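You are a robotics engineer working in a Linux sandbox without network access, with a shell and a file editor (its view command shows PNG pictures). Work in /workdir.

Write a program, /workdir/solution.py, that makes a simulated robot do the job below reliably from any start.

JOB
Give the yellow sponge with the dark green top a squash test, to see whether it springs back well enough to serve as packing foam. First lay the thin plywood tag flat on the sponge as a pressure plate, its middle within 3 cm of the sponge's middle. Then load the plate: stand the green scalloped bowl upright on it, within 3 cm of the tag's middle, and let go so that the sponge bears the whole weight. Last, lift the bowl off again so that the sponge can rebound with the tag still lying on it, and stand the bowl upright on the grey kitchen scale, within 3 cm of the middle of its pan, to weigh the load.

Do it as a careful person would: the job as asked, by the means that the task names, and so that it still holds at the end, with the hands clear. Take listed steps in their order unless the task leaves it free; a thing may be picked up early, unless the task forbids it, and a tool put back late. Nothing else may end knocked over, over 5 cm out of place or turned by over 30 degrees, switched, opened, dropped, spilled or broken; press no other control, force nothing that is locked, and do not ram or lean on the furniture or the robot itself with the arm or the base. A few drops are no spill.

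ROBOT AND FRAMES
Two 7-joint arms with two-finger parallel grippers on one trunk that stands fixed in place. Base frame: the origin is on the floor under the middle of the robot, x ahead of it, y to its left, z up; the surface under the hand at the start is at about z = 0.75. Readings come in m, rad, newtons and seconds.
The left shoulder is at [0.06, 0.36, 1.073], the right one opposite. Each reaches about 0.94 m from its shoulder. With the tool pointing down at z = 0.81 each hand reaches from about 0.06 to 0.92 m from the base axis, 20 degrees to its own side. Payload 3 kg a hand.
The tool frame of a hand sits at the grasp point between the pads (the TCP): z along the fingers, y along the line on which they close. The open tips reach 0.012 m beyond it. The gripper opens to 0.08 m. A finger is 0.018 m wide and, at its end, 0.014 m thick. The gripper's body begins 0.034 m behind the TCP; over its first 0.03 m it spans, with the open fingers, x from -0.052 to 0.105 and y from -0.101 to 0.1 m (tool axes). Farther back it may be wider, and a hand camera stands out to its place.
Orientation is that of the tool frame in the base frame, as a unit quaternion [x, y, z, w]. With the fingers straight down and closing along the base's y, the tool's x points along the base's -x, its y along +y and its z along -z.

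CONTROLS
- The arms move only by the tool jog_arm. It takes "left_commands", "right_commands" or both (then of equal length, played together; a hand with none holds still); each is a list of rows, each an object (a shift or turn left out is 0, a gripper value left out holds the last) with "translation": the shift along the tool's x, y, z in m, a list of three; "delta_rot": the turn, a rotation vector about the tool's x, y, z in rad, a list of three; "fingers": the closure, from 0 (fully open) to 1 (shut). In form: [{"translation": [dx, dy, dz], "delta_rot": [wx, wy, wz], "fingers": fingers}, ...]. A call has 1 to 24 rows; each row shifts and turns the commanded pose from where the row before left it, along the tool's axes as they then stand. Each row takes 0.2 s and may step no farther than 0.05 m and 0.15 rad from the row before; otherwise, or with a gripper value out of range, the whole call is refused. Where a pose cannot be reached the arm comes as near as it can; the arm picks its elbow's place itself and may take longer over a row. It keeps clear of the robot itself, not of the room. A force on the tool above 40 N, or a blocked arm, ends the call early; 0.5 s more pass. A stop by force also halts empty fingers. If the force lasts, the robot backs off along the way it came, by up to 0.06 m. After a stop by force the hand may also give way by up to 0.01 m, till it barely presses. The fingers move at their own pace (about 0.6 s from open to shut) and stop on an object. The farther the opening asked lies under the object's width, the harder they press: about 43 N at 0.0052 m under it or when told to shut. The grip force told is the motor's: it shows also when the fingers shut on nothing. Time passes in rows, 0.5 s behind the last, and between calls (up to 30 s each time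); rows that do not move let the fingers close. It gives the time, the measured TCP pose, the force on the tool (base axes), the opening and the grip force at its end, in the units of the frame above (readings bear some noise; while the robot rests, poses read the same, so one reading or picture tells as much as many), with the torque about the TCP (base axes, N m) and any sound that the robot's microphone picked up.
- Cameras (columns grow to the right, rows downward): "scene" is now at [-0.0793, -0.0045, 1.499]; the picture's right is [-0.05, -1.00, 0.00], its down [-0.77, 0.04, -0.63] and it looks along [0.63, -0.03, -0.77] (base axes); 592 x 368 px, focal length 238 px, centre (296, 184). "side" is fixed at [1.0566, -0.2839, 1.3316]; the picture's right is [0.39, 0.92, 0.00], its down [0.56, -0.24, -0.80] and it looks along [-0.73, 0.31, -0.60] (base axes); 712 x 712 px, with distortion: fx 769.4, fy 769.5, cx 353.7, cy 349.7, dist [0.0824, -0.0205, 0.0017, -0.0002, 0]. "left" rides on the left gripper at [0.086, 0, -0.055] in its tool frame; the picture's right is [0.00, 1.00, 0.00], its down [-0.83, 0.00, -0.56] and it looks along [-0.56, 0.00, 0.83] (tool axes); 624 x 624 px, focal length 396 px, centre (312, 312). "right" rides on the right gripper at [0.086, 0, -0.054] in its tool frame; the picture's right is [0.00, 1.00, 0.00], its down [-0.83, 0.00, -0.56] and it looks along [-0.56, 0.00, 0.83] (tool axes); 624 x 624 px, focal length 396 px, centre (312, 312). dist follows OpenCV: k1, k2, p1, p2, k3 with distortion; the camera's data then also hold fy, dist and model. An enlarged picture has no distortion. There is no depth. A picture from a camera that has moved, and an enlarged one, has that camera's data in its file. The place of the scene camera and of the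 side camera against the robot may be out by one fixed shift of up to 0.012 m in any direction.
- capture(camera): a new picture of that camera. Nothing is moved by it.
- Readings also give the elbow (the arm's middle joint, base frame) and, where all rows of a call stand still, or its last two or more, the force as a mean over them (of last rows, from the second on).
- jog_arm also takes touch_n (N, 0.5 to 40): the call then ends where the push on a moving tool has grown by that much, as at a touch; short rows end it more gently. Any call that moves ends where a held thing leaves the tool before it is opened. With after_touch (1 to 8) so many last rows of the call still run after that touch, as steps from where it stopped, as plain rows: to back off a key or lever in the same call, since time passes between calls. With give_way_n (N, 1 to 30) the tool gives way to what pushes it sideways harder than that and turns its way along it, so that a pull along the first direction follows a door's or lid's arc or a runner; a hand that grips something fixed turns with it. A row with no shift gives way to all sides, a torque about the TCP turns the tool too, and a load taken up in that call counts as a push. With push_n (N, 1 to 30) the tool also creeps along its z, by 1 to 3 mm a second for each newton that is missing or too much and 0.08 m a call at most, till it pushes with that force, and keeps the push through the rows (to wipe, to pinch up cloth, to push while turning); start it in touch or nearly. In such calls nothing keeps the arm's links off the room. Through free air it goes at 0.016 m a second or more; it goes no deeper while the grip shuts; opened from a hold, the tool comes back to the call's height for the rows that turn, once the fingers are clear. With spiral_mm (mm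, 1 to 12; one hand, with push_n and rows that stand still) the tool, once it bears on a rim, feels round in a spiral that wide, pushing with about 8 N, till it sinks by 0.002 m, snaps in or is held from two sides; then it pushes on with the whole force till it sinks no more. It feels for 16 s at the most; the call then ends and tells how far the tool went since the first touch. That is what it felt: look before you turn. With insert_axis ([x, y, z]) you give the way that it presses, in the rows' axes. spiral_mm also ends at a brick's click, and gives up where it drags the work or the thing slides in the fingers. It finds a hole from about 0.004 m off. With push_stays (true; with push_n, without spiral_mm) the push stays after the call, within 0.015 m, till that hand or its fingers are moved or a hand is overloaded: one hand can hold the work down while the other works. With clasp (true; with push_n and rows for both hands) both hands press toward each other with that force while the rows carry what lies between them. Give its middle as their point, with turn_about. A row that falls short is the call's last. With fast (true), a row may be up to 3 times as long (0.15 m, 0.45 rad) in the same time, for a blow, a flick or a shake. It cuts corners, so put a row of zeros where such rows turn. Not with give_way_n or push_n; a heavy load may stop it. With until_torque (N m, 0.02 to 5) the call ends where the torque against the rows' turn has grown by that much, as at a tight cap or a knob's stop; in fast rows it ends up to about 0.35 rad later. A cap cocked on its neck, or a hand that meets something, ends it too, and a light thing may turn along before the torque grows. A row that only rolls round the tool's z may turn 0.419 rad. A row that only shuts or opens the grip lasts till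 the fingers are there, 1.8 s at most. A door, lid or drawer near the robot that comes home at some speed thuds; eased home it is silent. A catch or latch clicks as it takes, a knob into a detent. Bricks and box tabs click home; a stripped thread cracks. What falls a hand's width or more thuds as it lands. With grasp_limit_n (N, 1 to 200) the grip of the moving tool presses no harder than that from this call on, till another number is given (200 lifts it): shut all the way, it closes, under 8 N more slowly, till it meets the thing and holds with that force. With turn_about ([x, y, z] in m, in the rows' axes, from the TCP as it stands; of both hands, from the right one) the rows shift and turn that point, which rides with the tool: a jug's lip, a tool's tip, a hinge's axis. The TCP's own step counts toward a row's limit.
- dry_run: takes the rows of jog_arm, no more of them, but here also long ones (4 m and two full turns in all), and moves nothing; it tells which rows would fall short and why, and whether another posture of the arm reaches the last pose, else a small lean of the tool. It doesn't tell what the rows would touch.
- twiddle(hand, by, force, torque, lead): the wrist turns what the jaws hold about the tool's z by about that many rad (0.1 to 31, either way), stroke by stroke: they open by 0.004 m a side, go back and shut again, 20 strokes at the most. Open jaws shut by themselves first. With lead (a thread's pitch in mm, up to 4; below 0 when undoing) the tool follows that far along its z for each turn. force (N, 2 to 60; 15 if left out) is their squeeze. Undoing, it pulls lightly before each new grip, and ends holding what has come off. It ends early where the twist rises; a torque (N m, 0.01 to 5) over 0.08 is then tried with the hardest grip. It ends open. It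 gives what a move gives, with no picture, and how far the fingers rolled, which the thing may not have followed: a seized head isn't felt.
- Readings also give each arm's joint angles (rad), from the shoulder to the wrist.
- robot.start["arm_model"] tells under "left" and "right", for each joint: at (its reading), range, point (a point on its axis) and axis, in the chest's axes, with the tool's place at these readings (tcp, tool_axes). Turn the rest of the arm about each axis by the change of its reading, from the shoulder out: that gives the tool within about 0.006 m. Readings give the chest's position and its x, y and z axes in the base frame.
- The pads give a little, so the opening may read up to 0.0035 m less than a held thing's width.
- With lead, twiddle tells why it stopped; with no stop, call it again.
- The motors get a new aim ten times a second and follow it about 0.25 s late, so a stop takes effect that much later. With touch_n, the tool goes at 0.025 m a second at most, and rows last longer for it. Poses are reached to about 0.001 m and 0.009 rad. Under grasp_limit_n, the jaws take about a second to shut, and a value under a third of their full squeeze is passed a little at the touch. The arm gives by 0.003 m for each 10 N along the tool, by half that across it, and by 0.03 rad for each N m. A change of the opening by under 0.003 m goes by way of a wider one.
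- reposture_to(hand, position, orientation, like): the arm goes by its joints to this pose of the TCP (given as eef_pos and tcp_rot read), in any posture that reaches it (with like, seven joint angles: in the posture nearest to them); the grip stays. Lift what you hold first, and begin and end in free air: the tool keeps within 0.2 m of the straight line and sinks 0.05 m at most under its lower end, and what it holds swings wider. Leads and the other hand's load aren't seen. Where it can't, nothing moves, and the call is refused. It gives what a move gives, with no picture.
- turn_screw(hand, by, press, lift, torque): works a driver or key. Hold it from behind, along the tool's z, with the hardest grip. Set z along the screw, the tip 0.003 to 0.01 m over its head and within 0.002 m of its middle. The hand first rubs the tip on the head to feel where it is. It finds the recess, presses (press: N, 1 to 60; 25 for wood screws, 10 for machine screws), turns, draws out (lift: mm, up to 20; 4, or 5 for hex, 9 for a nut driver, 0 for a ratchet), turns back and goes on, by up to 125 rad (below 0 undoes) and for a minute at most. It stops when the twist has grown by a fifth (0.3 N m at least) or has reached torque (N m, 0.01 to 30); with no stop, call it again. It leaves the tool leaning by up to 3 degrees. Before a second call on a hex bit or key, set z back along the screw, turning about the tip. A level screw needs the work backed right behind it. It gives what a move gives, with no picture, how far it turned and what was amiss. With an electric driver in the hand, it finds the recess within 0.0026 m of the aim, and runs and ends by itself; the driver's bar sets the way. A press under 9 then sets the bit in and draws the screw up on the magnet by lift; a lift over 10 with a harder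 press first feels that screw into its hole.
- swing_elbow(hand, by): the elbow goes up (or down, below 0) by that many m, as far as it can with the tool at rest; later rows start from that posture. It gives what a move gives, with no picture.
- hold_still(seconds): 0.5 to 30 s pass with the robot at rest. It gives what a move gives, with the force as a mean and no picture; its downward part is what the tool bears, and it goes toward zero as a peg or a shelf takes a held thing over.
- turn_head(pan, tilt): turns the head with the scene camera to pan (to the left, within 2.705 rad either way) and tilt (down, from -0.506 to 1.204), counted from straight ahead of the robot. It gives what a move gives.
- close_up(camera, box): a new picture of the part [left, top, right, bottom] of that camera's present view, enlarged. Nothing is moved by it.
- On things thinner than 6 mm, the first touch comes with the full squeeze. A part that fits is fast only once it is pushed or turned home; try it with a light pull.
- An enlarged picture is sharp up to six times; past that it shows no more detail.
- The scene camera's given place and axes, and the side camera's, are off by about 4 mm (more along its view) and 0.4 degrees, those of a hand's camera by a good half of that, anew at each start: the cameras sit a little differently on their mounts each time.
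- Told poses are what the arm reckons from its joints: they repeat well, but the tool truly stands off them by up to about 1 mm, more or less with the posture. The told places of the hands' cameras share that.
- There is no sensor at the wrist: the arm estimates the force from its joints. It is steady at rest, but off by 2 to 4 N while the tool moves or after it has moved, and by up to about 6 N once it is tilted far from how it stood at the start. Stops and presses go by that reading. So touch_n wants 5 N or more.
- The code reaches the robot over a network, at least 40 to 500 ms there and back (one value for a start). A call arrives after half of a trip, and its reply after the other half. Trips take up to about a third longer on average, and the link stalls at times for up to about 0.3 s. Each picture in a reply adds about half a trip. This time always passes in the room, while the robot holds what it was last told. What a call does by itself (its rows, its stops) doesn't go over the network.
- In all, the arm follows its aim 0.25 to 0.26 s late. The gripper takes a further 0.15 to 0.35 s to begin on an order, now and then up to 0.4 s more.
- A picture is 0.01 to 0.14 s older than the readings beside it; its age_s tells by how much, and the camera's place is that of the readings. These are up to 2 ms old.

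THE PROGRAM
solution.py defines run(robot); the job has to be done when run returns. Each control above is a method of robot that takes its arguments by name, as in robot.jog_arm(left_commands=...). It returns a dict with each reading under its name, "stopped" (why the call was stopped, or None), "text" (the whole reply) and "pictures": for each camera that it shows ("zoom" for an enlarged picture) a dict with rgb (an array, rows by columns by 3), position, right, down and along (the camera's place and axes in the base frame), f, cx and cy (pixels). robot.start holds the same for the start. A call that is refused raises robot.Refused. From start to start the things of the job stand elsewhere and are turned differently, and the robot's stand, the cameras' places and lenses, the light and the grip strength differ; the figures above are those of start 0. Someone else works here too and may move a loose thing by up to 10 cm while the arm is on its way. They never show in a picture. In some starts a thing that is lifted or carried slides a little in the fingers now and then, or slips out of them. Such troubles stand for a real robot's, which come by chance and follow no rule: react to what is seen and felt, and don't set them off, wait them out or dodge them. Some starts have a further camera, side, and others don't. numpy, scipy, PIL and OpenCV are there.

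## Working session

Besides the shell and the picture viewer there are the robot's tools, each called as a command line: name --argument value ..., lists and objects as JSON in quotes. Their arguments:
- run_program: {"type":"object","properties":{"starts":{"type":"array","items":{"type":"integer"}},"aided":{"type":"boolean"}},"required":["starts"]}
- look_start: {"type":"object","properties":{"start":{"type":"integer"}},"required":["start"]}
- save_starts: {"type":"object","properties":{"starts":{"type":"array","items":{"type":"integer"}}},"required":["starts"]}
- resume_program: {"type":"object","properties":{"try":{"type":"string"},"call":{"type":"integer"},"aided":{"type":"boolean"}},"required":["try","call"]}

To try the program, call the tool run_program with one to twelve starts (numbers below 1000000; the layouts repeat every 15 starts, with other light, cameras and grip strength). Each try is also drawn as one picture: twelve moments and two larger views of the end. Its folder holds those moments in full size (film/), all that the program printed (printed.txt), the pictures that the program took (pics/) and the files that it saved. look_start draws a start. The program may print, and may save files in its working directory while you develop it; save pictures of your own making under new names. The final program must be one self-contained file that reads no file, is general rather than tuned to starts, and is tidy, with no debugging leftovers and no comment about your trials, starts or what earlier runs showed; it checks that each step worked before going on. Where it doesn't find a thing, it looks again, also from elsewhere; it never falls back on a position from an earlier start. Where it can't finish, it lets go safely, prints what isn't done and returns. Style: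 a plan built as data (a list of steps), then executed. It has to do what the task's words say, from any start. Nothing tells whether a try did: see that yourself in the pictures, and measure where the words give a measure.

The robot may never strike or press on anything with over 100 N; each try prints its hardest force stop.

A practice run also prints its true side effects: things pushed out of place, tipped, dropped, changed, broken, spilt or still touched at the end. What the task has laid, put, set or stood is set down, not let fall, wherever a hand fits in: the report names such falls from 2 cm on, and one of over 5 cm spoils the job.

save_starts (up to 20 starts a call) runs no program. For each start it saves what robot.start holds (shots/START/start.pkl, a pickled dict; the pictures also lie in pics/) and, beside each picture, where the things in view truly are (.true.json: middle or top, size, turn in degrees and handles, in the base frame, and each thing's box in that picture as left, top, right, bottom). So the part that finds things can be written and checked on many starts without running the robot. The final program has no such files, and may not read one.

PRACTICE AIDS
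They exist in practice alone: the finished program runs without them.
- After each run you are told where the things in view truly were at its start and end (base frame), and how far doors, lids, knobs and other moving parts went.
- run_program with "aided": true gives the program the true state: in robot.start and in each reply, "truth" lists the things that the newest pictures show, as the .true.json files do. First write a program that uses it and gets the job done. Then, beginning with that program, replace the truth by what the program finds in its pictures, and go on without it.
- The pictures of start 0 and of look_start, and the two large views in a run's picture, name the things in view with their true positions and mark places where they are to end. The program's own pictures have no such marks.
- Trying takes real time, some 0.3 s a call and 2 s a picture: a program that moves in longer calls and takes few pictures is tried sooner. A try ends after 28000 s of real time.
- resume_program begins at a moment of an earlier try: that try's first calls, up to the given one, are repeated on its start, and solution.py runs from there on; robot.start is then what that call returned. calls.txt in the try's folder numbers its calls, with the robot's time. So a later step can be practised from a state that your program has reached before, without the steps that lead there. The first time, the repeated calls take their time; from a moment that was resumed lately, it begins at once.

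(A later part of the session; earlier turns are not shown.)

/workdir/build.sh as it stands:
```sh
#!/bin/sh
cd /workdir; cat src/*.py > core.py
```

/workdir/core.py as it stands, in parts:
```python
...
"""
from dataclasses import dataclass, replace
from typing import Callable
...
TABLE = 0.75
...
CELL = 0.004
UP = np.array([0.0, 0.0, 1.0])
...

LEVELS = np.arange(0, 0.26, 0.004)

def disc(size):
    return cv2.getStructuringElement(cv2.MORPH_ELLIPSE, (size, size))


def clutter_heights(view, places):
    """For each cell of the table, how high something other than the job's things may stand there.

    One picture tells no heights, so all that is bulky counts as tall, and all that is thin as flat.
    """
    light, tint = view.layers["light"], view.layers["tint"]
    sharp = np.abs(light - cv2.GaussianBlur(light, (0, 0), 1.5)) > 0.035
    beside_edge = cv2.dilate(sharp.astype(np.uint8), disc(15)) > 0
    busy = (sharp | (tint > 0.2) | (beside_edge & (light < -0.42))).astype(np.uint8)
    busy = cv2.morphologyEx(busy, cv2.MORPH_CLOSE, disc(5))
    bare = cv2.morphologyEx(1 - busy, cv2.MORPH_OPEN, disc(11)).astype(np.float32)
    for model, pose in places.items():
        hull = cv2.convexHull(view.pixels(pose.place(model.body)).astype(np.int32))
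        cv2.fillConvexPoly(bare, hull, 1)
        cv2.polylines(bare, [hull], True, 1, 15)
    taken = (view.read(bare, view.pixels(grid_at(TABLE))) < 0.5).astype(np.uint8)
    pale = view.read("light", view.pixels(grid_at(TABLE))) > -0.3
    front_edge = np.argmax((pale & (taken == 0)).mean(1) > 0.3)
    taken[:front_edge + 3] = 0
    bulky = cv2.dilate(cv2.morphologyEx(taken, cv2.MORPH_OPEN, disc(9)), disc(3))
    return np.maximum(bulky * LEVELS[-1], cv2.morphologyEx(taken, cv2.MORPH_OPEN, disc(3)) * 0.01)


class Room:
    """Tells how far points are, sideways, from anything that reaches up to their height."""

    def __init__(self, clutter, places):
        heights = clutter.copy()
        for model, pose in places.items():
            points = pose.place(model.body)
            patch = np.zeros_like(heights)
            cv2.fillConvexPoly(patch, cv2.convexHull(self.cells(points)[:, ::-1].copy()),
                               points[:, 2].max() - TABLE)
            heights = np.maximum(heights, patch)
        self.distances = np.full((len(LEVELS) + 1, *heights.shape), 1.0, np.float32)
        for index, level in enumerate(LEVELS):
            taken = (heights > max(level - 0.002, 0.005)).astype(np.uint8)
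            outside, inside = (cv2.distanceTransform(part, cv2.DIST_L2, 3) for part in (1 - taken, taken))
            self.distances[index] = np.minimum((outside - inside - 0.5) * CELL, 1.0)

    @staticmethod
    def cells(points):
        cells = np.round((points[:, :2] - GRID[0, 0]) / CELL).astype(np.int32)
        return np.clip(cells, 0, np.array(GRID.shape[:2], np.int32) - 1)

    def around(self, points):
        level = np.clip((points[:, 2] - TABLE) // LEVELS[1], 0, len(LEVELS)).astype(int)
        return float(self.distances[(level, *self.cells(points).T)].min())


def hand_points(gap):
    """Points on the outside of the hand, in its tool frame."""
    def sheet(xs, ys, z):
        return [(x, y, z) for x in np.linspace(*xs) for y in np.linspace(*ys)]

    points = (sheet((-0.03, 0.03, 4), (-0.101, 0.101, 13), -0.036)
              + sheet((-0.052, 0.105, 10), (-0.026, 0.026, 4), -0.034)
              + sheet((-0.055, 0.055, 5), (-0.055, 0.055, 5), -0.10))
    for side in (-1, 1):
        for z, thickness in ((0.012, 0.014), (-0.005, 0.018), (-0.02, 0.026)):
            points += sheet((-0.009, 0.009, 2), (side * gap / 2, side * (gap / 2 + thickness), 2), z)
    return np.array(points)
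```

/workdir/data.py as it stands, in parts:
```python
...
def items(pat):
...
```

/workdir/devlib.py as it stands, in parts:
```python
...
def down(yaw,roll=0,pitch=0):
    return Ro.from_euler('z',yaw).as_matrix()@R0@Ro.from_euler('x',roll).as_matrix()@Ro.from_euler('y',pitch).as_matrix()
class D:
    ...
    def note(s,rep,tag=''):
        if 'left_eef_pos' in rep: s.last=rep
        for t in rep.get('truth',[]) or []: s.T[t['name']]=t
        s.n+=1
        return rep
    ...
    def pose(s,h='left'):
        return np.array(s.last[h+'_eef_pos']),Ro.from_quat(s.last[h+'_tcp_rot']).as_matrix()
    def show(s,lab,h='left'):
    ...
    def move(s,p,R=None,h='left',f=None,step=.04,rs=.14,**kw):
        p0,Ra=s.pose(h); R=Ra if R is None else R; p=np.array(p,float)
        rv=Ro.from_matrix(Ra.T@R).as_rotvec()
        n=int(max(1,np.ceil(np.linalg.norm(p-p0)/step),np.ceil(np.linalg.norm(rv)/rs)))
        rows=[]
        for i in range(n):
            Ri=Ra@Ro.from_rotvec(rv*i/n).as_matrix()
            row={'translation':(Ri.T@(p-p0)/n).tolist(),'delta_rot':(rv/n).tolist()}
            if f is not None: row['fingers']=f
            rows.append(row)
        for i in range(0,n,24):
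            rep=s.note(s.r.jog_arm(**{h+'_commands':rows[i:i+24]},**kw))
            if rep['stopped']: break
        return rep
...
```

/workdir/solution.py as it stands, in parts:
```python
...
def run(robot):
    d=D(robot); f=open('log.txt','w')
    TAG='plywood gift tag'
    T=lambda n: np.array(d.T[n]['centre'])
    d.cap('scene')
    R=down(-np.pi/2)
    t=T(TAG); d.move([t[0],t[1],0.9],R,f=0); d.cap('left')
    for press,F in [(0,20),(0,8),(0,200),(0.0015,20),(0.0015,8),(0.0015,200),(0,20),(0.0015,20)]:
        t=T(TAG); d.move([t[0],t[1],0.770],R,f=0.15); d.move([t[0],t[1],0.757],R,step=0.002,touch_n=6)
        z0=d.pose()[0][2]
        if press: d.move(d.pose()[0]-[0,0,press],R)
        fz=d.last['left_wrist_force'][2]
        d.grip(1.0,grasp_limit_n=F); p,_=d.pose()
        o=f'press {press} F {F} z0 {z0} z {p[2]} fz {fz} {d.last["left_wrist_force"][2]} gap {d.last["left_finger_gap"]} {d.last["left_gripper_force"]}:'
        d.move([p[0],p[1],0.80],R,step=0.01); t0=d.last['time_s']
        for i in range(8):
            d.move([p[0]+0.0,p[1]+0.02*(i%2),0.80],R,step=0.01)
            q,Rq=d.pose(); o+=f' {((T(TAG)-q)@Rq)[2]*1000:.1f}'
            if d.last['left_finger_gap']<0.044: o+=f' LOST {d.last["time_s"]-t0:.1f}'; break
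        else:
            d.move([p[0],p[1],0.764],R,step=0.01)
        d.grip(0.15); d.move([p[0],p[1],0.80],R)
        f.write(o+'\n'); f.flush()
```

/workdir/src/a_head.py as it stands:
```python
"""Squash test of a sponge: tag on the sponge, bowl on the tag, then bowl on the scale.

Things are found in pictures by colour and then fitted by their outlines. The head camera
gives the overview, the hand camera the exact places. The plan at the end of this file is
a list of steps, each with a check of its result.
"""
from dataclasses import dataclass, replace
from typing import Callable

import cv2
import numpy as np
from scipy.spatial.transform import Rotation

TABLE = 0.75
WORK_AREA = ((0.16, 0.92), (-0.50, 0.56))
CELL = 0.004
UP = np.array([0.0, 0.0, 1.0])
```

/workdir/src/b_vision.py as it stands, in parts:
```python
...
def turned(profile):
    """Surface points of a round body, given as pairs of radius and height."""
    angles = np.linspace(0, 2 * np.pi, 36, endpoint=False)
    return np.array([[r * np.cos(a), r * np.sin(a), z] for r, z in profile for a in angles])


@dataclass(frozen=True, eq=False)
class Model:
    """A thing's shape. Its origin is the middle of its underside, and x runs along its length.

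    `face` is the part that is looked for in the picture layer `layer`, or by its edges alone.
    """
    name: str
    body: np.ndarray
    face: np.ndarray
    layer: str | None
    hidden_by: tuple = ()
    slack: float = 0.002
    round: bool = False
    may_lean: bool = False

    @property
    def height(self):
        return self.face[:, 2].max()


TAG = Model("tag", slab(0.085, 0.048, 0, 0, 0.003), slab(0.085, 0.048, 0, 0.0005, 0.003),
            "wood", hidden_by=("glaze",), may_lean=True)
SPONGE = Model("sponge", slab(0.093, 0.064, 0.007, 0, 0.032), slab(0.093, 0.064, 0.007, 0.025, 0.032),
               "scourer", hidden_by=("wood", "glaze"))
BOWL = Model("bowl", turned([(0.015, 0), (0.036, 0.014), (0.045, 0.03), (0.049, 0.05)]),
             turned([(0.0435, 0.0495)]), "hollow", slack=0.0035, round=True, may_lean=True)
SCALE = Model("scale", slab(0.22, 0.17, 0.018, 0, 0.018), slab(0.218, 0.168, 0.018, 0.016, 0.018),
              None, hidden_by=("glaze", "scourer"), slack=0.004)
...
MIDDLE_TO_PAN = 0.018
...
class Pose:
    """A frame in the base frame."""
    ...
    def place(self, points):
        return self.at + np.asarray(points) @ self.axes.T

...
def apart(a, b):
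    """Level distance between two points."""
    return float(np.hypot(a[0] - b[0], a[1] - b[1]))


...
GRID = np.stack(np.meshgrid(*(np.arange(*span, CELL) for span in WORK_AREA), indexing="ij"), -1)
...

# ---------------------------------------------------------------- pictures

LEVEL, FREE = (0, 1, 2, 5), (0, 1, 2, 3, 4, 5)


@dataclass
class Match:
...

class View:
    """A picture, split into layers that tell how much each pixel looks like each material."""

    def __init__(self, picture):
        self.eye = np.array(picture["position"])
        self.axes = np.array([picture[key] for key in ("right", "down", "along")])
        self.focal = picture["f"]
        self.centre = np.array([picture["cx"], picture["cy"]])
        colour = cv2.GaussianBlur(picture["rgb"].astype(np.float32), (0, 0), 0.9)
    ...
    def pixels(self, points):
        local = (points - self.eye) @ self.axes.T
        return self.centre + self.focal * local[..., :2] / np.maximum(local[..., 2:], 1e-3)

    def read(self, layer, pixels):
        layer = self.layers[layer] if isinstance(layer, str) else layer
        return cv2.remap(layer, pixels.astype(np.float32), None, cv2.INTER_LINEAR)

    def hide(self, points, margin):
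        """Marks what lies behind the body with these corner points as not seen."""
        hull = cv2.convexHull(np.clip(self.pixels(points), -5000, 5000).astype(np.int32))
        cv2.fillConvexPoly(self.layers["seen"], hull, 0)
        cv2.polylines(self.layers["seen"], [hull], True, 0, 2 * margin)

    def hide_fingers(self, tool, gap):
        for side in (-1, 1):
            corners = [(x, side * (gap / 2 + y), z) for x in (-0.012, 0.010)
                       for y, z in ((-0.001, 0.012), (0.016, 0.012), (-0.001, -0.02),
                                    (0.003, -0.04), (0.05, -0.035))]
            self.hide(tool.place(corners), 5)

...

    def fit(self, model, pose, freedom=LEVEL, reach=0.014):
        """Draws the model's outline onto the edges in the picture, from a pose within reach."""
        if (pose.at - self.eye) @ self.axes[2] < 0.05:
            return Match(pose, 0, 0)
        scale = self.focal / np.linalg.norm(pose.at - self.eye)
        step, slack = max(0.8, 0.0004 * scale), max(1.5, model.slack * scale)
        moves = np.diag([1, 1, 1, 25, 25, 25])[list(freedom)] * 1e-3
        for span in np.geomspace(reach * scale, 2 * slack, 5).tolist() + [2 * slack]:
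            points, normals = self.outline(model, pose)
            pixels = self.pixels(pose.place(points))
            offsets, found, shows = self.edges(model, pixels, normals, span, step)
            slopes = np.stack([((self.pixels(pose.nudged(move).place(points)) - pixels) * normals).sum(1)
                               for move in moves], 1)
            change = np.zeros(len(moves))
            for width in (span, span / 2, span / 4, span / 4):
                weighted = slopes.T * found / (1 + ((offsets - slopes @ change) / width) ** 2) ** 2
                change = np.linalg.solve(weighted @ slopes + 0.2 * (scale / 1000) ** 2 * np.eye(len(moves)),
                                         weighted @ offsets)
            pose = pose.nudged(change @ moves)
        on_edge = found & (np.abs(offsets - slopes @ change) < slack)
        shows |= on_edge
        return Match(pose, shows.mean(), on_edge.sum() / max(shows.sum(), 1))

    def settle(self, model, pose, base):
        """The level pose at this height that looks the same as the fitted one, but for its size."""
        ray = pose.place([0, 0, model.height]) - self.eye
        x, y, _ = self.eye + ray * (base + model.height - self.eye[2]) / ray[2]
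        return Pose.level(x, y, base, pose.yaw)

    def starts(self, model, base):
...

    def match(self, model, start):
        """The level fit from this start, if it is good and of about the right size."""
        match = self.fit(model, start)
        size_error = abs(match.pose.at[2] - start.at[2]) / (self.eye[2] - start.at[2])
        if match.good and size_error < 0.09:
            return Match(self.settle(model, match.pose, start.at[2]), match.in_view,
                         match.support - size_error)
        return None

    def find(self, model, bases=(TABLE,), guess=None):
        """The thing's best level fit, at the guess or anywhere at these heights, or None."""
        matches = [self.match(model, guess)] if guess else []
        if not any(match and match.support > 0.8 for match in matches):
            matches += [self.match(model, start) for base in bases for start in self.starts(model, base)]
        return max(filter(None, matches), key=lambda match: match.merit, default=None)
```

View /workdir/v/m.png

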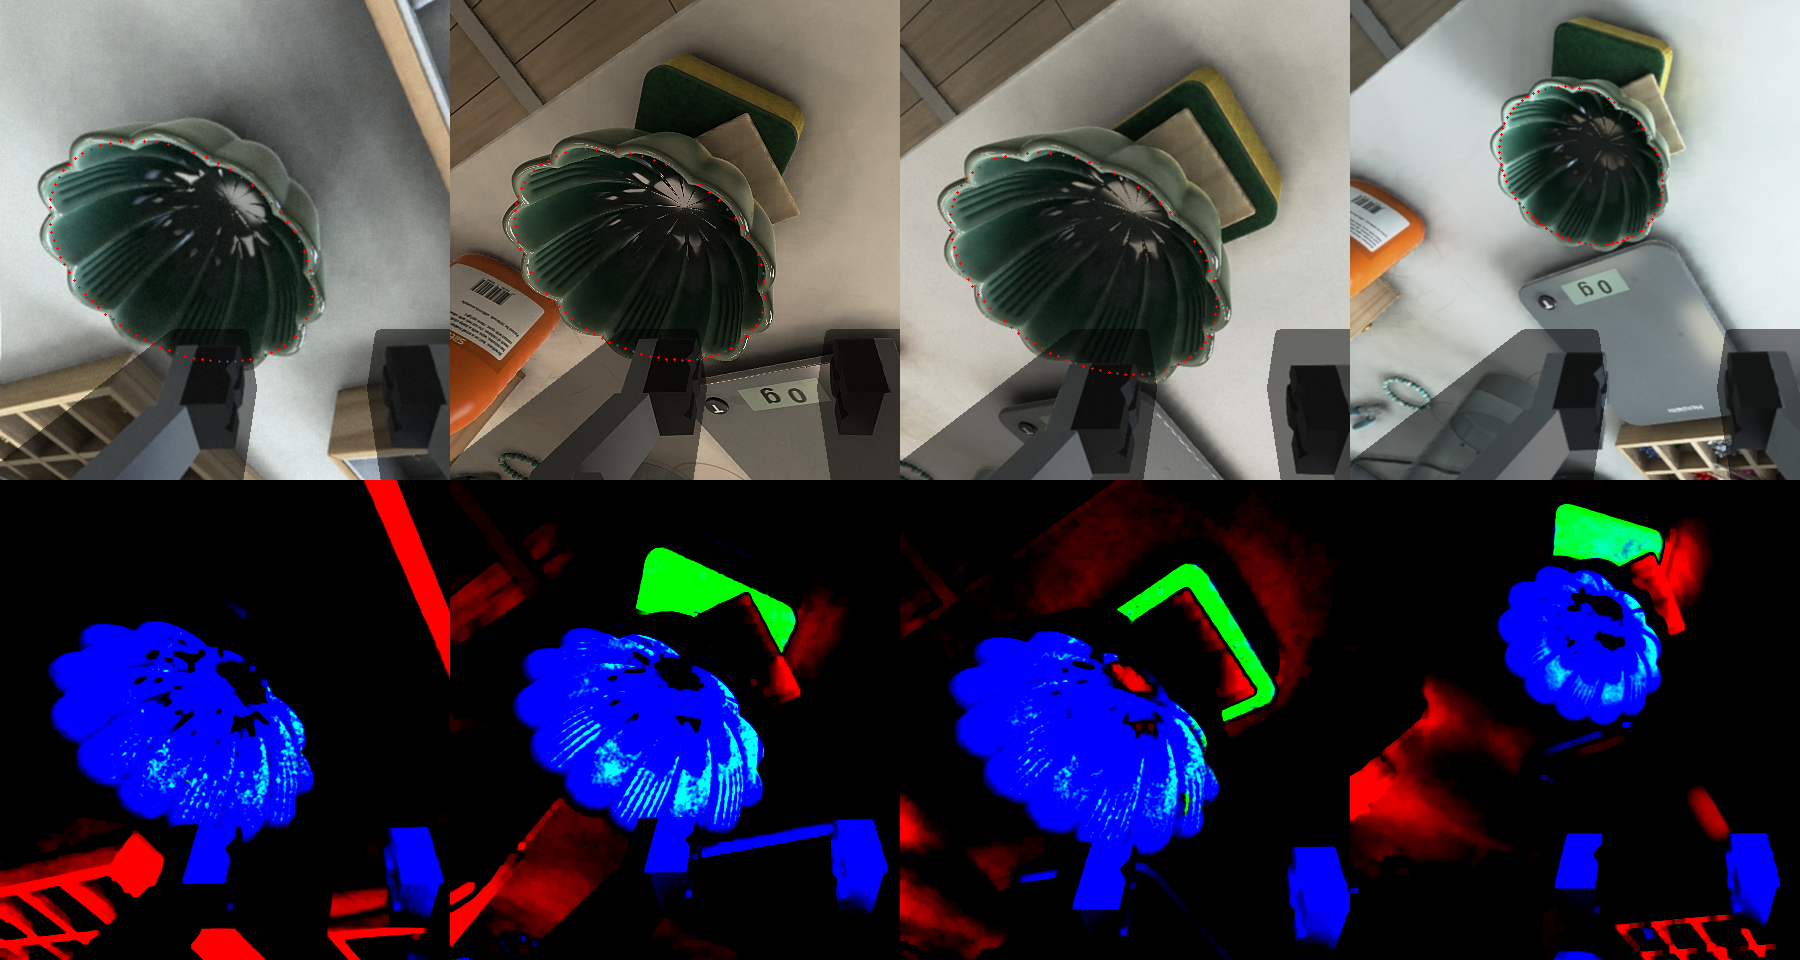

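```bash
cd /workdir && python3 - <<'E'
s=open('src/b_vision.py').read()
s=s.replace('turned([(0.0435, 0.0495)]), "hollow", slack=0.0035','turned([(0.0447, 0.0495)]), "hollow", slack=0.004')
a=s.index('@dataclass\nclass Match');b=s.index('class View')
s=s[:a]+'''@dataclass
class Match:
    """A fitted pose, the share of its outline in view, and the share of that on an edge.

    `hold` is small where the edges found all run one way and so leave the pose open.
    """
    pose: Pose
    in_view: float = 0.0
    support: float = 0.0
    hold: float = 0.0

    @property
    def good(self):
        return (self.in_view >= 0.22 and self.hold >= 0.05
                and self.support >= (0.7 if self.pose.tilt < 0.3 else 0.85))

    @property
    def merit(self):
        return self.support + 0.4 * self.in_view - 0.2 * self.pose.tilt


'''+s[b:]
s=s.replace('''    def fit(self, model, pose, freedom=LEVEL, reach=0.014):''','''    def fit(self, model, pose, reach=0.014):''').replace("return Match(pose, 0, 0)","return Match(pose)")
s=s.replace("moves = np.diag([1, 1, 1, 25, 25, 25])[list(freedom)] * 1e-3","moves = np.diag([1, 1, 1, 25, 25, 25])[[0, 1, 2, 5] + [3, 4] * model.may_lean] * 1e-3")
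s=s.replace("LEVEL, FREE = (0, 1, 2, 5), (0, 1, 2, 3, 4, 5)\n\n\n","")
s=s.replace("        return Match(pose, shows.mean(), on_edge.sum() / max(shows.sum(), 1))","""        hold = np.linalg.eigvalsh(normals[on_edge].T @ normals[on_edge] / len(normals))[0]
        return Match(pose, shows.mean(), on_edge.sum() / max(shows.sum(), 1), hold)""")
a=s.index('    def match(')
s=s[:a]+'''    def find(self, model, bases, guess=None, anywhere=True):
        """Good fits at about these heights, the best first. A clear fit at the guess is enough."""
        def fits(starts):
            play = 0.08 * (self.eye[2] - TABLE)
            return [match for match in (self.fit(model, start) for start in starts)
                    if match.good and min(bases) - play < match.pose.at[2] < max(bases) + play]

        matches = fits([guess] if guess else [])
        if anywhere and not any(match.support > 0.85 for match in matches):
            matches += fits(start for base in bases for start in self.starts(model, base))
        return sorted(matches, key=lambda match: -match.merit)

'''
open('src/b_vision.py','w').write(s)

s=open('src/c_room.py').read()
a=s.index('class Room');b=s.index('def hand_points')
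s=s[:a]+'''def cells_of(points):
    cells = np.round((points[:, :2] - GRID[0, 0]) / CELL).astype(np.int32)
    return np.clip(cells, 0, np.array(GRID.shape[:2], np.int32) - 1)


class Room:
    """The free space over the table, between the clutter and the given things."""

    def __init__(self, clutter, places):
        heights = clutter.astype(np.float32)
        for model, pose in places.items():
            body = pose.place(model.body)
            patch = np.zeros_like(heights)
            cv2.fillConvexPoly(patch, cv2.convexHull(cells_of(body)[:, ::-1].copy()),
                               body[:, 2].max() - TABLE)
            heights = np.maximum(heights, patch)
        self.low_things = cv2.dilate(heights * (heights < TALL / 2), disc(7))
        self.distances = np.ones((len(LEVELS), *heights.shape), np.float32)
        for index, level in enumerate(LEVELS):
            taken = (heights > max(level - 0.002, 0.005)).astype(np.uint8)
            outside, inside = (cv2.distanceTransform(part, cv2.DIST_L2, 3) for part in (1 - taken, taken))
            self.distances[index] = np.minimum((outside - inside - 0.5) * CELL, 1.0)

    def around(self, points):
        """How far the points are, sideways, from anything that reaches up to their height."""
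        level = np.clip((points[:, 2] - TABLE) // LEVELS[1], 0, len(LEVELS) - 1).astype(int)
        return float(self.distances[(level, *cells_of(points).T)].min())

    def from_tall(self, points):
        return float(self.distances[(-1, *cells_of(points).T)].min())

    def top_under(self, points):
        return TABLE + float(self.low_things[tuple(cells_of(points).T)].max())


'''+s[b:]
s=s.replace("LEVELS = np.arange(0, 0.26, 0.004)","TALL = 0.26\nLEVELS = np.arange(0, 0.11, 0.004)").replace("bulky * LEVELS[-1]","bulky * TALL")
open('src/c_room.py','w').write(s)
E
cat > src/d_arm.py <<'E'

# ---------------------------------------------------------------- the arms

class Setback(Exception):
    """Something didn't go as meant; the step can be tried again."""


POINTING_DOWN = np.diag([-1.0, 1.0, -1.0])
TIP = 0.012
OPEN = 0.08


@dataclass(frozen=True, eq=False)
class Aim:
    """A pose of the tool: its heading, and its roll and pitch away from pointing straight down."""
    at: np.ndarray
    yaw: float
    roll: float = 0.0
    pitch: float = 0.0

    @property
    def angles(self):
        return np.array([self.yaw, self.roll, self.pitch])

    @property
    def pose(self):
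        return Pose(self.at, Rotation.from_euler("ZXY", self.angles * [1, -1, 1]).as_matrix() @ POINTING_DOWN)

    def raised(self, by):
        return replace(self, at=self.at + by * UP)

    def at_height(self, z):
        return self.raised(z - self.at[2])

    def backed(self, by):
        return replace(self, at=self.at - by * self.pose.axes[:, 2])

    def way_to(self, goal, step, turn):
        """Evenly spaced aims up to the goal."""
        shift, swing = goal.at - self.at, goal.angles - self.angles
        count = max(1, int(np.ceil(max(np.linalg.norm(shift) / step, np.linalg.norm(swing) / turn))))
        return [Aim(self.at + shift * share, *(self.angles + swing * share))
                for share in np.arange(1, count + 1) / count]


class Arm:
    """One arm. `readings` is shared by both arms and always holds the newest ones."""
    YAW_RANGE = 2.5

    def __init__(self, robot, readings, side):
        self.robot, self.readings, self.side = robot, readings, side
        self.sign = 1 if side == "left" else -1
        self.shoulder = np.array([0.06, 0.36 * self.sign])
        self.rest = Aim(np.array([0.46, 0.44 * self.sign, TABLE + 0.38]), 0.0)

    @property
    def gap(self):
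        return self.readings[self.side + "_finger_gap"]

    @property
    def aim(self):
        at = np.array(self.readings[self.side + "_eef_pos"])
        axes = Rotation.from_quat(self.readings[self.side + "_tcp_rot"]).as_matrix()
        yaw, roll, pitch = Rotation.from_matrix(axes @ POINTING_DOWN).as_euler("ZXY")
        easy = self.easy_yaw(at)
        return Aim(at, easy + (yaw - easy + np.pi) % (2 * np.pi) - np.pi, -roll, pitch)

    def easy_yaw(self, at):
        """The heading at which the wrist is in the middle of its range."""
        x, y = at[:2] - self.shoulder
        return np.arctan2(y, x) - self.sign * np.pi / 4

    def yaws(self, at, start, step):
        """The headings start + n * step that the wrist allows at this place."""
        easy = self.easy_yaw(at)
        first, last = ((easy + way * self.YAW_RANGE - start) / step for way in (-1, 1))
        return start + step * np.arange(np.ceil(first), np.floor(last) + 1)

    def strain(self, aim):
        """Grows as the wrist is twisted and the arm stretched."""
        stretch = apart(aim.backed(0.21).at, self.shoulder)
        return (aim.yaw - self.easy_yaw(aim.at)) ** 2 / 4 + 40 * max(0.0, stretch - 0.72)

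    def rows(self, aims, step, turn):
        way = [self.aim]
        for aim in aims:
            way += way[-1].way_to(aim, step, turn)
        poses = [aim.pose for aim in way]
        return [{"translation": ((after.at - before.at) @ before.axes).tolist(),
                 "delta_rot": Rotation.from_matrix(before.axes.T @ after.axes).as_rotvec().tolist()}
                for before, after in zip(poses, poses[1:])]

    def jog(self, rows, **options):
        """Plays the rows; returns why they were stopped, or None."""
        for first in range(0, len(rows), 24):
            self.readings.update(self.robot.jog_arm(**{self.side + "_commands": rows[first:first + 24]},
                                                    **options))
            if self.readings["stopped"]:
                return self.readings["stopped"]
        return None

    def move(self, *aims, step=0.04, gap=None):
        """Goes through the aims in free air and makes sure of arriving."""
        rows = self.rows(aims, step, 0.14)
        if gap is not None:
            rows[-1 if len(rows) < 4 else -4]["fingers"] = 1 - gap / OPEN
        stopped = self.jog(rows)
        if not stopped and np.linalg.norm(self.aim.at - aims[-1].at) > 0.004:
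            stopped = self.jog(self.rows(aims[-1:], step, 0.14))
        if stopped or np.linalg.norm(self.aim.at - aims[-1].at) > 0.008:
            raise Setback(stopped or "the hand fell short of its aim")

    def feel(self, aim, step):
        """Goes slowly toward the aim; returns whether something was touched on the way."""
        return bool(self.jog(self.rows([aim], step, 0.05), touch_n=5))

    def set_gap(self, gap, **options):
        self.jog([{"fingers": 1 - gap / OPEN}], **options)

    def reaches(self, *aims):
        reply = self.robot.dry_run(**{self.side + "_commands": self.rows(aims, 0.5, 1.5)})
        return "every row is in reach" in reply["text"]

    def park(self):
        here = self.aim
        if np.linalg.norm(here.at - self.rest.at) > 0.01:
            self.move(here.at_height(max(here.at[2], TRANSIT + 0.03)), self.rest)

E
cat > src/e_job.py <<'E'

# ---------------------------------------------------------------- the job

TRANSIT = TABLE + TALL + 0.03
HOVER = 0.13
NEAR = 0.05
TOLERANCE = 0.018
RESTS_ON = {SCALE: (), SPONGE: (), TAG: (SPONGE, SCALE), BOWL: (TAG, SPONGE, SCALE)}
BASES = {SCALE: (TABLE,), SPONGE: (TABLE,),
         TAG: (TABLE, TABLE + SCALE.height, TABLE + SPONGE.height),
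         BOWL: (TABLE, TABLE + SCALE.height, TABLE + SPONGE.height + TAG.height)}


@dataclass(frozen=True)
class Hold:
    """A way to hold a thing: the TCP's offset from it along the hand's heading, and the grip."""
    offset: tuple
    roll: float
    opening: float
    force: float
    gaps: tuple
    drawback: float = 0.0

    def aim(self, at, yaw):
        return Aim(Pose.level(*at, yaw).place(self.offset), yaw, self.roll)

    def origin(self, aim):
        """Where the held thing is when the tool is at this aim."""
        return Pose.level(*Pose.level(*aim.at, aim.yaw).place(-np.array(self.offset)), aim.yaw)


HOLDS = {
    TAG: [Hold((shift, 0, TIP + 0.0006), 0.0, opening, 25, (0.042, 0.051), 40 * abs(shift) + (opening < 0.07))
          for opening in (0.072, 0.06) for shift in (0, -0.012, 0.012, -0.024, 0.024)],
    BOWL: [Hold((0, side * 0.043, 0.043), side * 0.21, 0.036, 200, (0.0012, 0.012)) for side in (1, -1)],
}


@dataclass
class Move:
    """How a thing is to be taken and put down."""
    hold: Hold
    take_yaw: float
    put_yaw: float
    room: float


class Job:
    """The robot, what it knows of the things, and what it can do with them."""

    def __init__(self, robot):
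        self.robot = robot
        self.readings = dict(robot.start)
        self.arms = [Arm(robot, self.readings, side) for side in ("left", "right")]
        self.arm = self.arms[0]
        self.places = {}
        self.clutter = np.zeros(GRID.shape[:2], np.float32)
        self.load = None
        self.touch_offset = 0.0

    # ------------------------------------------------------------ looking

    def ground(self, model, at):
        """The height of what the thing would rest on at this place."""
        tops = [TABLE]
        for base in RESTS_ON[model]:
            pose = self.places.get(base)
            if pose and (np.abs((at - pose.at) @ pose.axes)[:2] < base.body.max(0)[:2]).all():
                tops.append(pose.at[2] + base.height)
        return max(tops)

    def locate(self, view, model, anywhere=True):
        """Looks for the thing in the view and notes its place; returns whether it was seen."""
        matches = [match for match in view.find(model, BASES[model], self.places.get(model), anywhere)
                   if self.clutter[tuple(cells_of(match.pose.at[None])[0])] < TALL / 2]
        if not matches:
            return False
        fitted = matches[0].pose
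        distance = np.linalg.norm(fitted.at - view.eye)

        def misfit(pose):
            unsupported = abs(self.ground(model, pose.at) - pose.at[2]) > 0.005
            return abs(pose.at[2] - fitted.at[2]) + 0.08 * distance * unsupported

        if distance < 0.3 and matches[0].in_view > 0.7 and fitted.tilt > 0.17:
            self.places[model] = fitted
        else:
            self.places[model] = min((view.settle(model, fitted, base) for base in BASES[model]), key=misfit)
        return True

    def look(self, *wanted):
        """Looks with the hand camera; returns whether all the wanted things were seen."""
        view = View(self.robot.capture(camera=self.arm.side)["pictures"][self.arm.side])
        view.hide_fingers(self.arm.aim.pose, self.arm.gap)
        held = None
        if self.load:
            held, hold, _ = self.load
            view.hide(hold.origin(self.arm.aim).place(held.body * [1.1, 1.05, 1] - 0.002 * UP), 4)
        bowl = self.places.get(BOWL)
        loaded = held is not BOWL and bowl and bowl.at[2] > TABLE + SPONGE.height
        seen = {model for model in RESTS_ON
                if model is not held and not (loaded and model in (SPONGE, TAG) and model not in wanted)
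                and self.locate(view, model, anywhere=model in wanted)}
        return seen.issuperset(wanted)

    def overview(self):
        """The table as the head sees it, with the arms out of the way."""
        for arm in self.arms:
            arm.park()
        self.readings.update(self.robot.turn_head(pan=0.0, tilt=0.9))
        picture = self.robot.capture(camera="scene")["pictures"]["scene"]
        corners = View(picture).pixels(np.array([[x, y, TABLE] for x in (0.22, 0.85) for y in (-0.45, 0.45)]))
        box = np.clip([corners.min(0), corners.max(0)], 0, picture["rgb"].shape[1::-1])
        zoom = self.robot.close_up(camera="scene", box=box.astype(int).ravel().tolist())
        return View(zoom["pictures"]["zoom"])

    def search(self, *wanted):
        """Looks for the things with the head, and then with the hand from several places."""
        view = self.overview()
        missing = [model for model in wanted if not self.locate(view, model)]
        for x, y, yaw in ((0.50, 0.15, 0.0), (0.50, -0.12, -0.6), (0.38, 0.0, -1.6), (0.62, 0.05, -1.6)):
            if missing:
                self.travel(Aim(np.array([x, self.arm.sign * y, TRANSIT]), self.arm.sign * yaw, pitch=0.3), OPEN)
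                missing = [model for model in missing if not self.look(model)]
        if missing:
            raise Setback("can't see the " + ", the ".join(model.name for model in missing))
        return view

    def survey(self, *things):
        self.clutter = clutter_heights(self.search(*things), self.places)

    def knows(self, *things):
        return all(model in self.places for model in things)

    def spot_on(self, base):
        """Where a thing's underside belongs on this base."""
        pose = self.places[base]
        return pose.place([MIDDLE_TO_PAN if base is SCALE else 0, 0, base.height])

    def rests_on(self, model, base):
        pose, spot = self.places[model], self.spot_on(base)
        return pose.tilt < 0.17 and apart(pose.at, spot) < TOLERANCE and abs(pose.at[2] - spot[2]) < 0.008

    # ------------------------------------------------------------ choosing grips and ways

    def room_without(self, *models):
        return Room(self.clutter, {model: pose for model, pose in self.places.items() if model not in models})

    @staticmethod
    def room_on_way(room, start, goal):
        """How much nearer than is wanted the hand comes to something tall between two aims."""
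        hand = hand_points(OPEN)
        rooms = [room.from_tall(aim.pose.place(hand)) for aim in [start] + start.way_to(goal, 0.04, 0.3)]
        return min(0.0, min(rooms) - min(0.015, rooms[0], rooms[-1]))

    def options(self, arm, model, spot, put_yaw):
        """The ways for this arm to take the thing and put it at the spot, the best first."""
        pose, room = self.places[model], self.room_without(model)
        room_at_spot = self.room_without(model, *RESTS_ON[model])
        step = np.pi / 12 if model.round else np.pi
        moves = []
        for hold in HOLDS[model]:
            hand = hand_points(hold.opening)

            def rated(space, at, yaw):
                aim = hold.aim(at, yaw)
                free = min(space.around(aim.pose.place(hand)),
                           space.from_tall(aim.backed(HOVER).pose.place(hand)) + 0.01)
                return yaw, free, 150 * max(0.0, 0.03 - free) + 20 * (free < 0.002) + arm.strain(aim) / 2

            takes = [rated(room, pose.at, yaw) for yaw in arm.yaws(pose.at, 0 if model.round else pose.yaw, step)]
            puts = [rated(room_at_spot, spot, yaw) for yaw in arm.yaws(spot, put_yaw, min(step, np.pi / 4))]
            now = arm.aim
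            for (take, free, take_cost), (put, _, put_cost) in product(takes, puts):
                askew = 0 if model.round else abs(np.sin(put - put_yaw))
                effort = 0.5 * abs(put - take) + 0.3 * abs(take - now.yaw) + abs(hold.roll - now.roll)
                moves.append((take_cost + put_cost + hold.drawback + 1.5 * askew + effort,
                              Move(hold, take, put, free)))
        best = sorted(moves, key=lambda entry: entry[0])[:20]
        best.sort(key=lambda entry: entry[0] - 300 * self.room_on_way(
            room, entry[1].hold.aim(pose.at, entry[1].take_yaw), entry[1].hold.aim(spot, entry[1].put_yaw)))
        return [move for _, move in best]

    def choose(self, model, spot, put_yaw):
        """The best way within reach; changes to the other arm where the left one has none."""
        for arm in self.arms:
            for move in self.options(arm, model, spot, put_yaw)[:8]:
                take, put = move.hold.aim(self.places[model].at, move.take_yaw), move.hold.aim(spot, move.put_yaw)
                if arm.reaches(take.backed(HOVER), take, put, put.backed(HOVER)):
                    if arm is not self.arm:
                        self.arm.park()
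                        self.arm = arm
                    return move
        raise Setback(f"no arm reaches both the {model.name} and its place")

    def travel(self, goal, gap):
        """Takes the empty hand to a raised aim, over the top of the clutter where that is in the way."""
        here = self.arm.aim
        if apart(here.at, goal.at) < 0.04 and abs(here.yaw - goal.yaw) < 0.3:
            self.arm.move(goal, gap=gap)
        elif here.at[2] < TRANSIT - 0.01 and self.room_on_way(self.room_without(), here, goal) > -0.004:
            self.arm.move(here.at_height(max(here.at[2], goal.at[2])), goal, gap=gap)
        else:
            self.arm.move(here.at_height(max(here.at[2], TRANSIT)), goal.at_height(TRANSIT), goal, gap=gap)

    # ------------------------------------------------------------ taking and putting

    def approach(self, model, spot, put_yaw):
        """Brings the open hand close over the thing, once two looks agree on its place."""
        move = self.choose(model, spot, put_yaw)
        for _ in range(3):
            self.travel(move.hold.aim(self.places[model].at, move.take_yaw).backed(HOVER), move.hold.opening)
            if not self.look(model):
                self.search(model)
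                raise Setback(f"the {model.name} wasn't where it had been")
            move = self.choose(model, spot, put_yaw)
            grip, here = move.hold.aim(self.places[model].at, move.take_yaw), self.arm.aim
            if apart(grip.backed(HOVER).at, here.at) < 0.03 and abs(grip.yaw - here.yaw) < 0.3:
                break
        else:
            raise Setback(f"the {model.name} doesn't keep its place")
        before = self.places[model]
        if before.tilt > 0.17 or (model is TAG and move.room < 0.001):
            raise Setback(f"the {model.name} leans or is hemmed in")
        self.arm.move(grip.backed(HOVER - 0.02), grip.backed(NEAR), gap=move.hold.opening)
        if not self.look(model) or np.linalg.norm(self.places[model].at - before.at) > 0.009:
            raise Setback(f"the {model.name} has moved")
        return move

    def take(self, model, move):
        """Closes the fingers on the thing."""
        pose, hold = self.places[model], move.hold
        grip = hold.aim(pose.at, move.take_yaw)
        if model is TAG:
            self.reach_down_to_tag(grip, firm=pose.at[2] < TABLE + SPONGE.height - 0.005)
        else:
            self.arm.move(grip.backed(0.028), step=0.02)
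            if self.arm.feel(grip, 0.004) and np.linalg.norm(self.arm.aim.at - grip.at) > 0.004:
                raise Setback("a finger met something on the way to the bowl")
        self.arm.set_gap(0.0, grasp_limit_n=hold.force)
        if not hold.gaps[0] < self.arm.gap < hold.gaps[1]:
            self.arm.set_gap(min(OPEN, max(hold.opening, self.arm.gap + 0.012)))
            raise Setback(f"the fingers didn't close on the {model.name}")
        self.load = model, hold, self.arm.aim

    def reach_down_to_tag(self, grip, firm):
        """Brings the fingertips just clear of the surface that the tag lies on."""
        self.arm.move(grip.raised(0.018), step=0.02)
        if self.arm.feel(grip.raised(0.004), 0.004) and self.arm.aim.at[2] > grip.at[2] + 0.005:
            raise Setback("a finger met something beside the tag")
        if firm and self.arm.feel(grip.raised(-0.005), 0.0008):
            self.touch_offset = float(np.clip(self.arm.aim.at[2] - grip.at[2], -0.004, 0.003))
        self.arm.move(grip.raised(self.touch_offset + 0.0003), step=0.002)

    def check_load(self):
        """Raises a setback, and notes where to look for the thing, if it has left the fingers."""
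        model, hold, _ = self.load
        if not hold.gaps[0] < self.arm.gap < hold.gaps[1] or "left the tool" in (self.readings["stopped"] or ""):
            below = hold.origin(self.arm.aim)
            self.places[model] = Pose.level(*below.at[:2], self.ground(model, below.at), below.yaw)
            self.load = None
            raise Setback(f"the {model.name} slipped out of the fingers")

    def carry(self, *aims):
        try:
            self.arm.move(*aims, step=0.025)
        finally:
            self.check_load()

    def carry_to(self, goal):
        """Carries the load to a raised aim, a little above whatever lies on the way."""
        model, hold, _ = self.load
        here, room = self.arm.aim, self.room_without(model)
        shadow = np.vstack([hold.origin(aim).place(model.body) for aim in [here] + here.way_to(goal, 0.02, 0.3)])
        height = max(here.at[2], room.top_under(shadow) + 0.022 + hold.offset[2])
        self.carry(here.at_height(height))
        self.carry(goal.at_height(max(height, goal.at[2])), *[goal] * (height > goal.at[2] + 0.005))

    def put(self, aim):
        """Lowers the load onto its base, lets go and draws the hand back."""
        model, hold, _ = self.load
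        if model is TAG:
            self.carry(aim.raised(0.012))
            touched = self.arm.feel(aim.raised(self.touch_offset + 0.0015), 0.002)
            self.check_load()
            if touched:
                self.carry(self.arm.aim.raised(0.002))
        else:
            self.carry(aim.raised(0.025))
            self.feel_for_base(aim)
        self.arm.set_gap(0.06 if model is TAG else 0.032)
        self.places[model], self.load = hold.origin(aim), None
        self.draw_back()

    def feel_for_base(self, aim):
        """Lowers the bowl till it stands: a touch at the right height, or two at the same one."""
        last = np.inf
        for _ in range(4):
            far = self.arm.aim.at[2] > aim.at[2] + 0.009
            touched = self.arm.feel(aim.raised(0.007), 0.003) if far else False
            touched = touched or self.arm.feel(aim.raised(-0.009), 0.0015)
            self.check_load()
            height = self.arm.aim.at[2] - aim.at[2]
            if not touched:
                break
            if height < 0.003 or last - height < 0.002:
                return
            last = height
        raise Setback("the bowl met no base")

    def draw_back(self):
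        here = self.arm.aim
        distance = TABLE + 0.035 + HOVER + (0.035 if abs(here.roll) > 0.1 else 0) - here.at[2]
        if distance > 0.02:
            self.arm.move(here.backed(0.01), here.backed(0.03), here.backed(max(distance, 0.04)), step=0.025)

    def transfer(self, model, base):
        """Takes the thing, puts it on the middle of the base and looks at the outcome."""
        move = self.approach(model, self.spot_on(base), 0.0 if model.round else self.places[base].yaw)
        self.take(model, move)
        yaw = move.put_yaw
        for height in (0.055 if model is TAG else 0.04, 0.10, 0.10):
            spot, turn = self.spot_on(base), self.places[base].yaw
            self.carry_to(move.hold.aim(spot, yaw).raised(height))
            if self.look(base) and apart(spot, self.spot_on(base)) < 0.025:
                break
        else:
            self.put_back()
            self.search(base)
            raise Setback(f"the {base.name} wasn't where it had been")
        if base is TAG and not self.rests_on(TAG, SPONGE):
            raise Setback("the tag has left the middle of the sponge")
        self.put(move.hold.aim(self.spot_on(base), yaw))
        if not self.look(model):
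            self.search(model)

    def put_back(self):
        _, _, taken_at = self.load
        self.carry_to(taken_at.raised(0.03))
        self.put(taken_at)

    def leave_loaded(self, model, base):
        """Keeps the hand off while the base bears the thing, then sees that it still stands."""
        self.readings.update(self.robot.hold_still(seconds=3))
        if not self.look(model):
            self.search(model)

    def inspect(self, model, base):
        """Looks at the thing and its base from above."""
        spot = self.spot_on(base)
        move = self.options(self.arm, model, spot, self.places[model].yaw)[0]
        self.travel(move.hold.aim(spot, move.take_yaw).backed(HOVER), OPEN)
        if not self.look(base, model):
            self.search(base, model)

    def clear_hands(self):
        for arm in self.arms:
            arm.park()

    def hands_clear(self):
        return self.load is None and all(arm.aim.at[2] > TRANSIT for arm in self.arms)

    def recover(self):
        """Puts down what the hand still holds and draws it back."""
        if self.load:
            self.put_back()
        else:
            self.draw_back()


# ---------------------------------------------------------------- the plan

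@dataclass(frozen=True)
class Step:
    """An action and the check of its result, both on `things`. It builds on the steps in `needs`."""
    title: str
    action: Callable
    check: Callable
    things: tuple = ()
    needs: tuple = ()
    tries: int = 4


FIND = Step("find the four things", Job.survey, Job.knows, (SCALE, SPONGE, TAG, BOWL))
LAY = Step("lay the tag on the sponge", Job.transfer, Job.rests_on, (TAG, SPONGE), tries=16)
LOAD = Step("stand the bowl on the tag", Job.transfer, Job.rests_on, (BOWL, TAG), (LAY,), tries=12)
BEAR = Step("let the sponge bear the bowl", Job.leave_loaded, Job.rests_on, (BOWL, TAG), (LAY, LOAD))
WEIGH = Step("stand the bowl on the scale", Job.transfer, Job.rests_on, (BOWL, SCALE), tries=12)
INSPECT = Step("see that the tag still lies on the sponge", Job.inspect, Job.rests_on, (TAG, SPONGE), (LAY,))
CLEAR = Step("take the hands clear", Job.clear_hands, Job.hands_clear)
PLAN = [FIND, LAY, LOAD, BEAR, WEIGH, INSPECT, CLEAR]


def attempt(job, action, *things):
    """Runs an action; returns whether it came to its end."""
    try:
        action(job, *things)
        return True
    except (Setback, job.robot.Refused) as reason:
        print("setback:", reason)
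        return False


def run(robot):
    job, tries, index = Job(robot), Counter(), 0
    while index < len(PLAN) and tries[index] < PLAN[index].tries:
        step = PLAN[index]
        tries[index] += 1
        if attempt(job, step.action, *step.things) and step.check(job, *step.things):
            print("done:", step.title)
            index += 1
            continue
        any(attempt(job, Job.recover) for _ in range(3))
        undone = [earlier for earlier in step.needs if not earlier.check(job, *earlier.things)]
        index = PLAN.index(undone[0]) if undone else index
    if index < len(PLAN):
        attempt(job, Job.clear_hands)
        print("not done:", "; ".join(step.title for step in PLAN[index:] if step is not CLEAR))
E
sed -i 's/^from dataclasses import dataclass, replace/from collections import Counter\nfrom dataclasses import dataclass, replace\nfrom itertools import product/' src/a_head.py
cat > wrap.py <<'E'
import sys,pickle,time,builtins,traceback,numpy as np
from scipy.spatial.transform import Rotation as Ro
class Proxy:
    def __init__(s,robot,save=True):
        s.r=robot; s.start=robot.start; s.Refused=robot.Refused; s.f=open('log.txt','w'); s.n=0; s.T={}; s.last=dict(robot.start); s.save=save; s.t=time.process_time(); s.side='left'
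    def w(s,*a): s.f.write(' '.join(map(str,a))+'\n'); s.f.flush()
    def __getattr__(s,name):
        fn=getattr(s.r,name)
        def call(**kw):
            cpu=time.process_time()-s.t
            fr=[f.name for f in traceback.extract_stack()[:-1] if f.filename.endswith('core.py') and f.name not in('run','attempt','jog','<genexpr>')]
            rep=fn(**kw); s.n+=1
            if 'left_eef_pos' in rep: s.last=rep
            for t in rep.get('truth') or []: s.T[t['name']]=t
            if 'right_commands' in kw: s.side='right'
            if 'left_commands' in kw: s.side='left'
            l=s.last; h=s.side; p=np.array(l[h+'_eef_pos']); R=Ro.from_quat(l[h+'_tcp_rot']).as_matrix()
            o=f"{s.n:3d} t={l['time_s']:6.1f} cpu={cpu:.2f} {name[:7]} {'/'.join(fr)} {h[0]}{p.round(4).tolist()} yaw={np.degrees(np.arctan2(-R[1,0],-R[0,0])):.0f} gap={l[h+'_finger_gap']:.4f} Fz={l[h+'_wrist_force'][2]}"
            if name=='dry_run' and 'every row is in reach' not in rep['text']: o+=' DRY:'+rep['text'][:200]
            if name!='dry_run':
              for n in ['plywood gift tag','green scalloped bowl','sponge']:
                t=s.T.get(n)
                if t and 'truth' in rep: o+=f" |{n[-4:]} {t['centre']} {t.get('yaw','')} {t.get('tilt','')}"
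            if rep.get('stopped'): o+=' STOP:'+rep['stopped'][:110]
            if rep.get('heard'): o+=' HEARD:'+str(rep['heard'])
            s.w(o)
            if rep.get('pictures') and s.save:
                d={k:v for k,v in rep.items()}; d['last']={k:v for k,v in l.items() if k not in('pictures','truth','arm_model')}; d['where']=fr
                pickle.dump(d,open(f'{s.n:03d}.pkl','wb'))
            s.t=time.process_time()
            return rep
        return call
def instrument(core,P):
    loc=core.Job.locate
    NM={'tag':'plywood gift tag','bowl':'green scalloped bowl','sponge':'sponge','scale':'kitchen scale'}
    def locate(job,view,model,anywhere=True):
        ok=loc(job,view,model,anywhere)
        if ok or anywhere:
            o=f'      see {model.name} {ok}'
            if ok:
                p=job.places[model]; o+=f' {p.at.round(4).tolist()} yaw {np.degrees(p.yaw):.0f} tilt {np.degrees(p.tilt):.0f}'
                t=P.T.get(NM[model.name])
                if t: 
                    e=np.hypot(*(p.at[:2]-t['centre'][:2]))*1000; o+=f' err {e:.1f}'+(' BIG' if e>8 and view.eye[2]<1.4 else '')
            P.w(o)
        return ok
    core.Job.locate=locate
    ch=core.Job.choose
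    def choose(job,*a,**k):
        m=ch(job,*a,**k); P.w('      choose',m.hold.offset,m.hold.opening,'take %.0f put %.0f room %.3f'%(np.degrees(m.take_yaw),np.degrees(m.put_yaw),m.room)); return m
    core.Job.choose=choose
    def pr(*a):
        P.w('##',*a)
        if not str(a[0]).startswith('done'): builtins.print('t=%.0f'%P.last['time_s'],*a)
    core.print=pr
def load(robot):
    sys.path.insert(0,'/workdir')
    sys.modules.pop('core',None)
    import core
    P=Proxy(robot); instrument(core,P)
    return core,P
E
cat > dev_solution.py <<'E'
import sys; sys.path.insert(0,'/workdir')
import wrap
def run(robot):
    core,P=wrap.load(robot)
    core.run(P)
E
./build.sh; cp dev_solution.py solution.py; python3 -c "import core"; python3 --version
```

```text
Python 3.13.15
```

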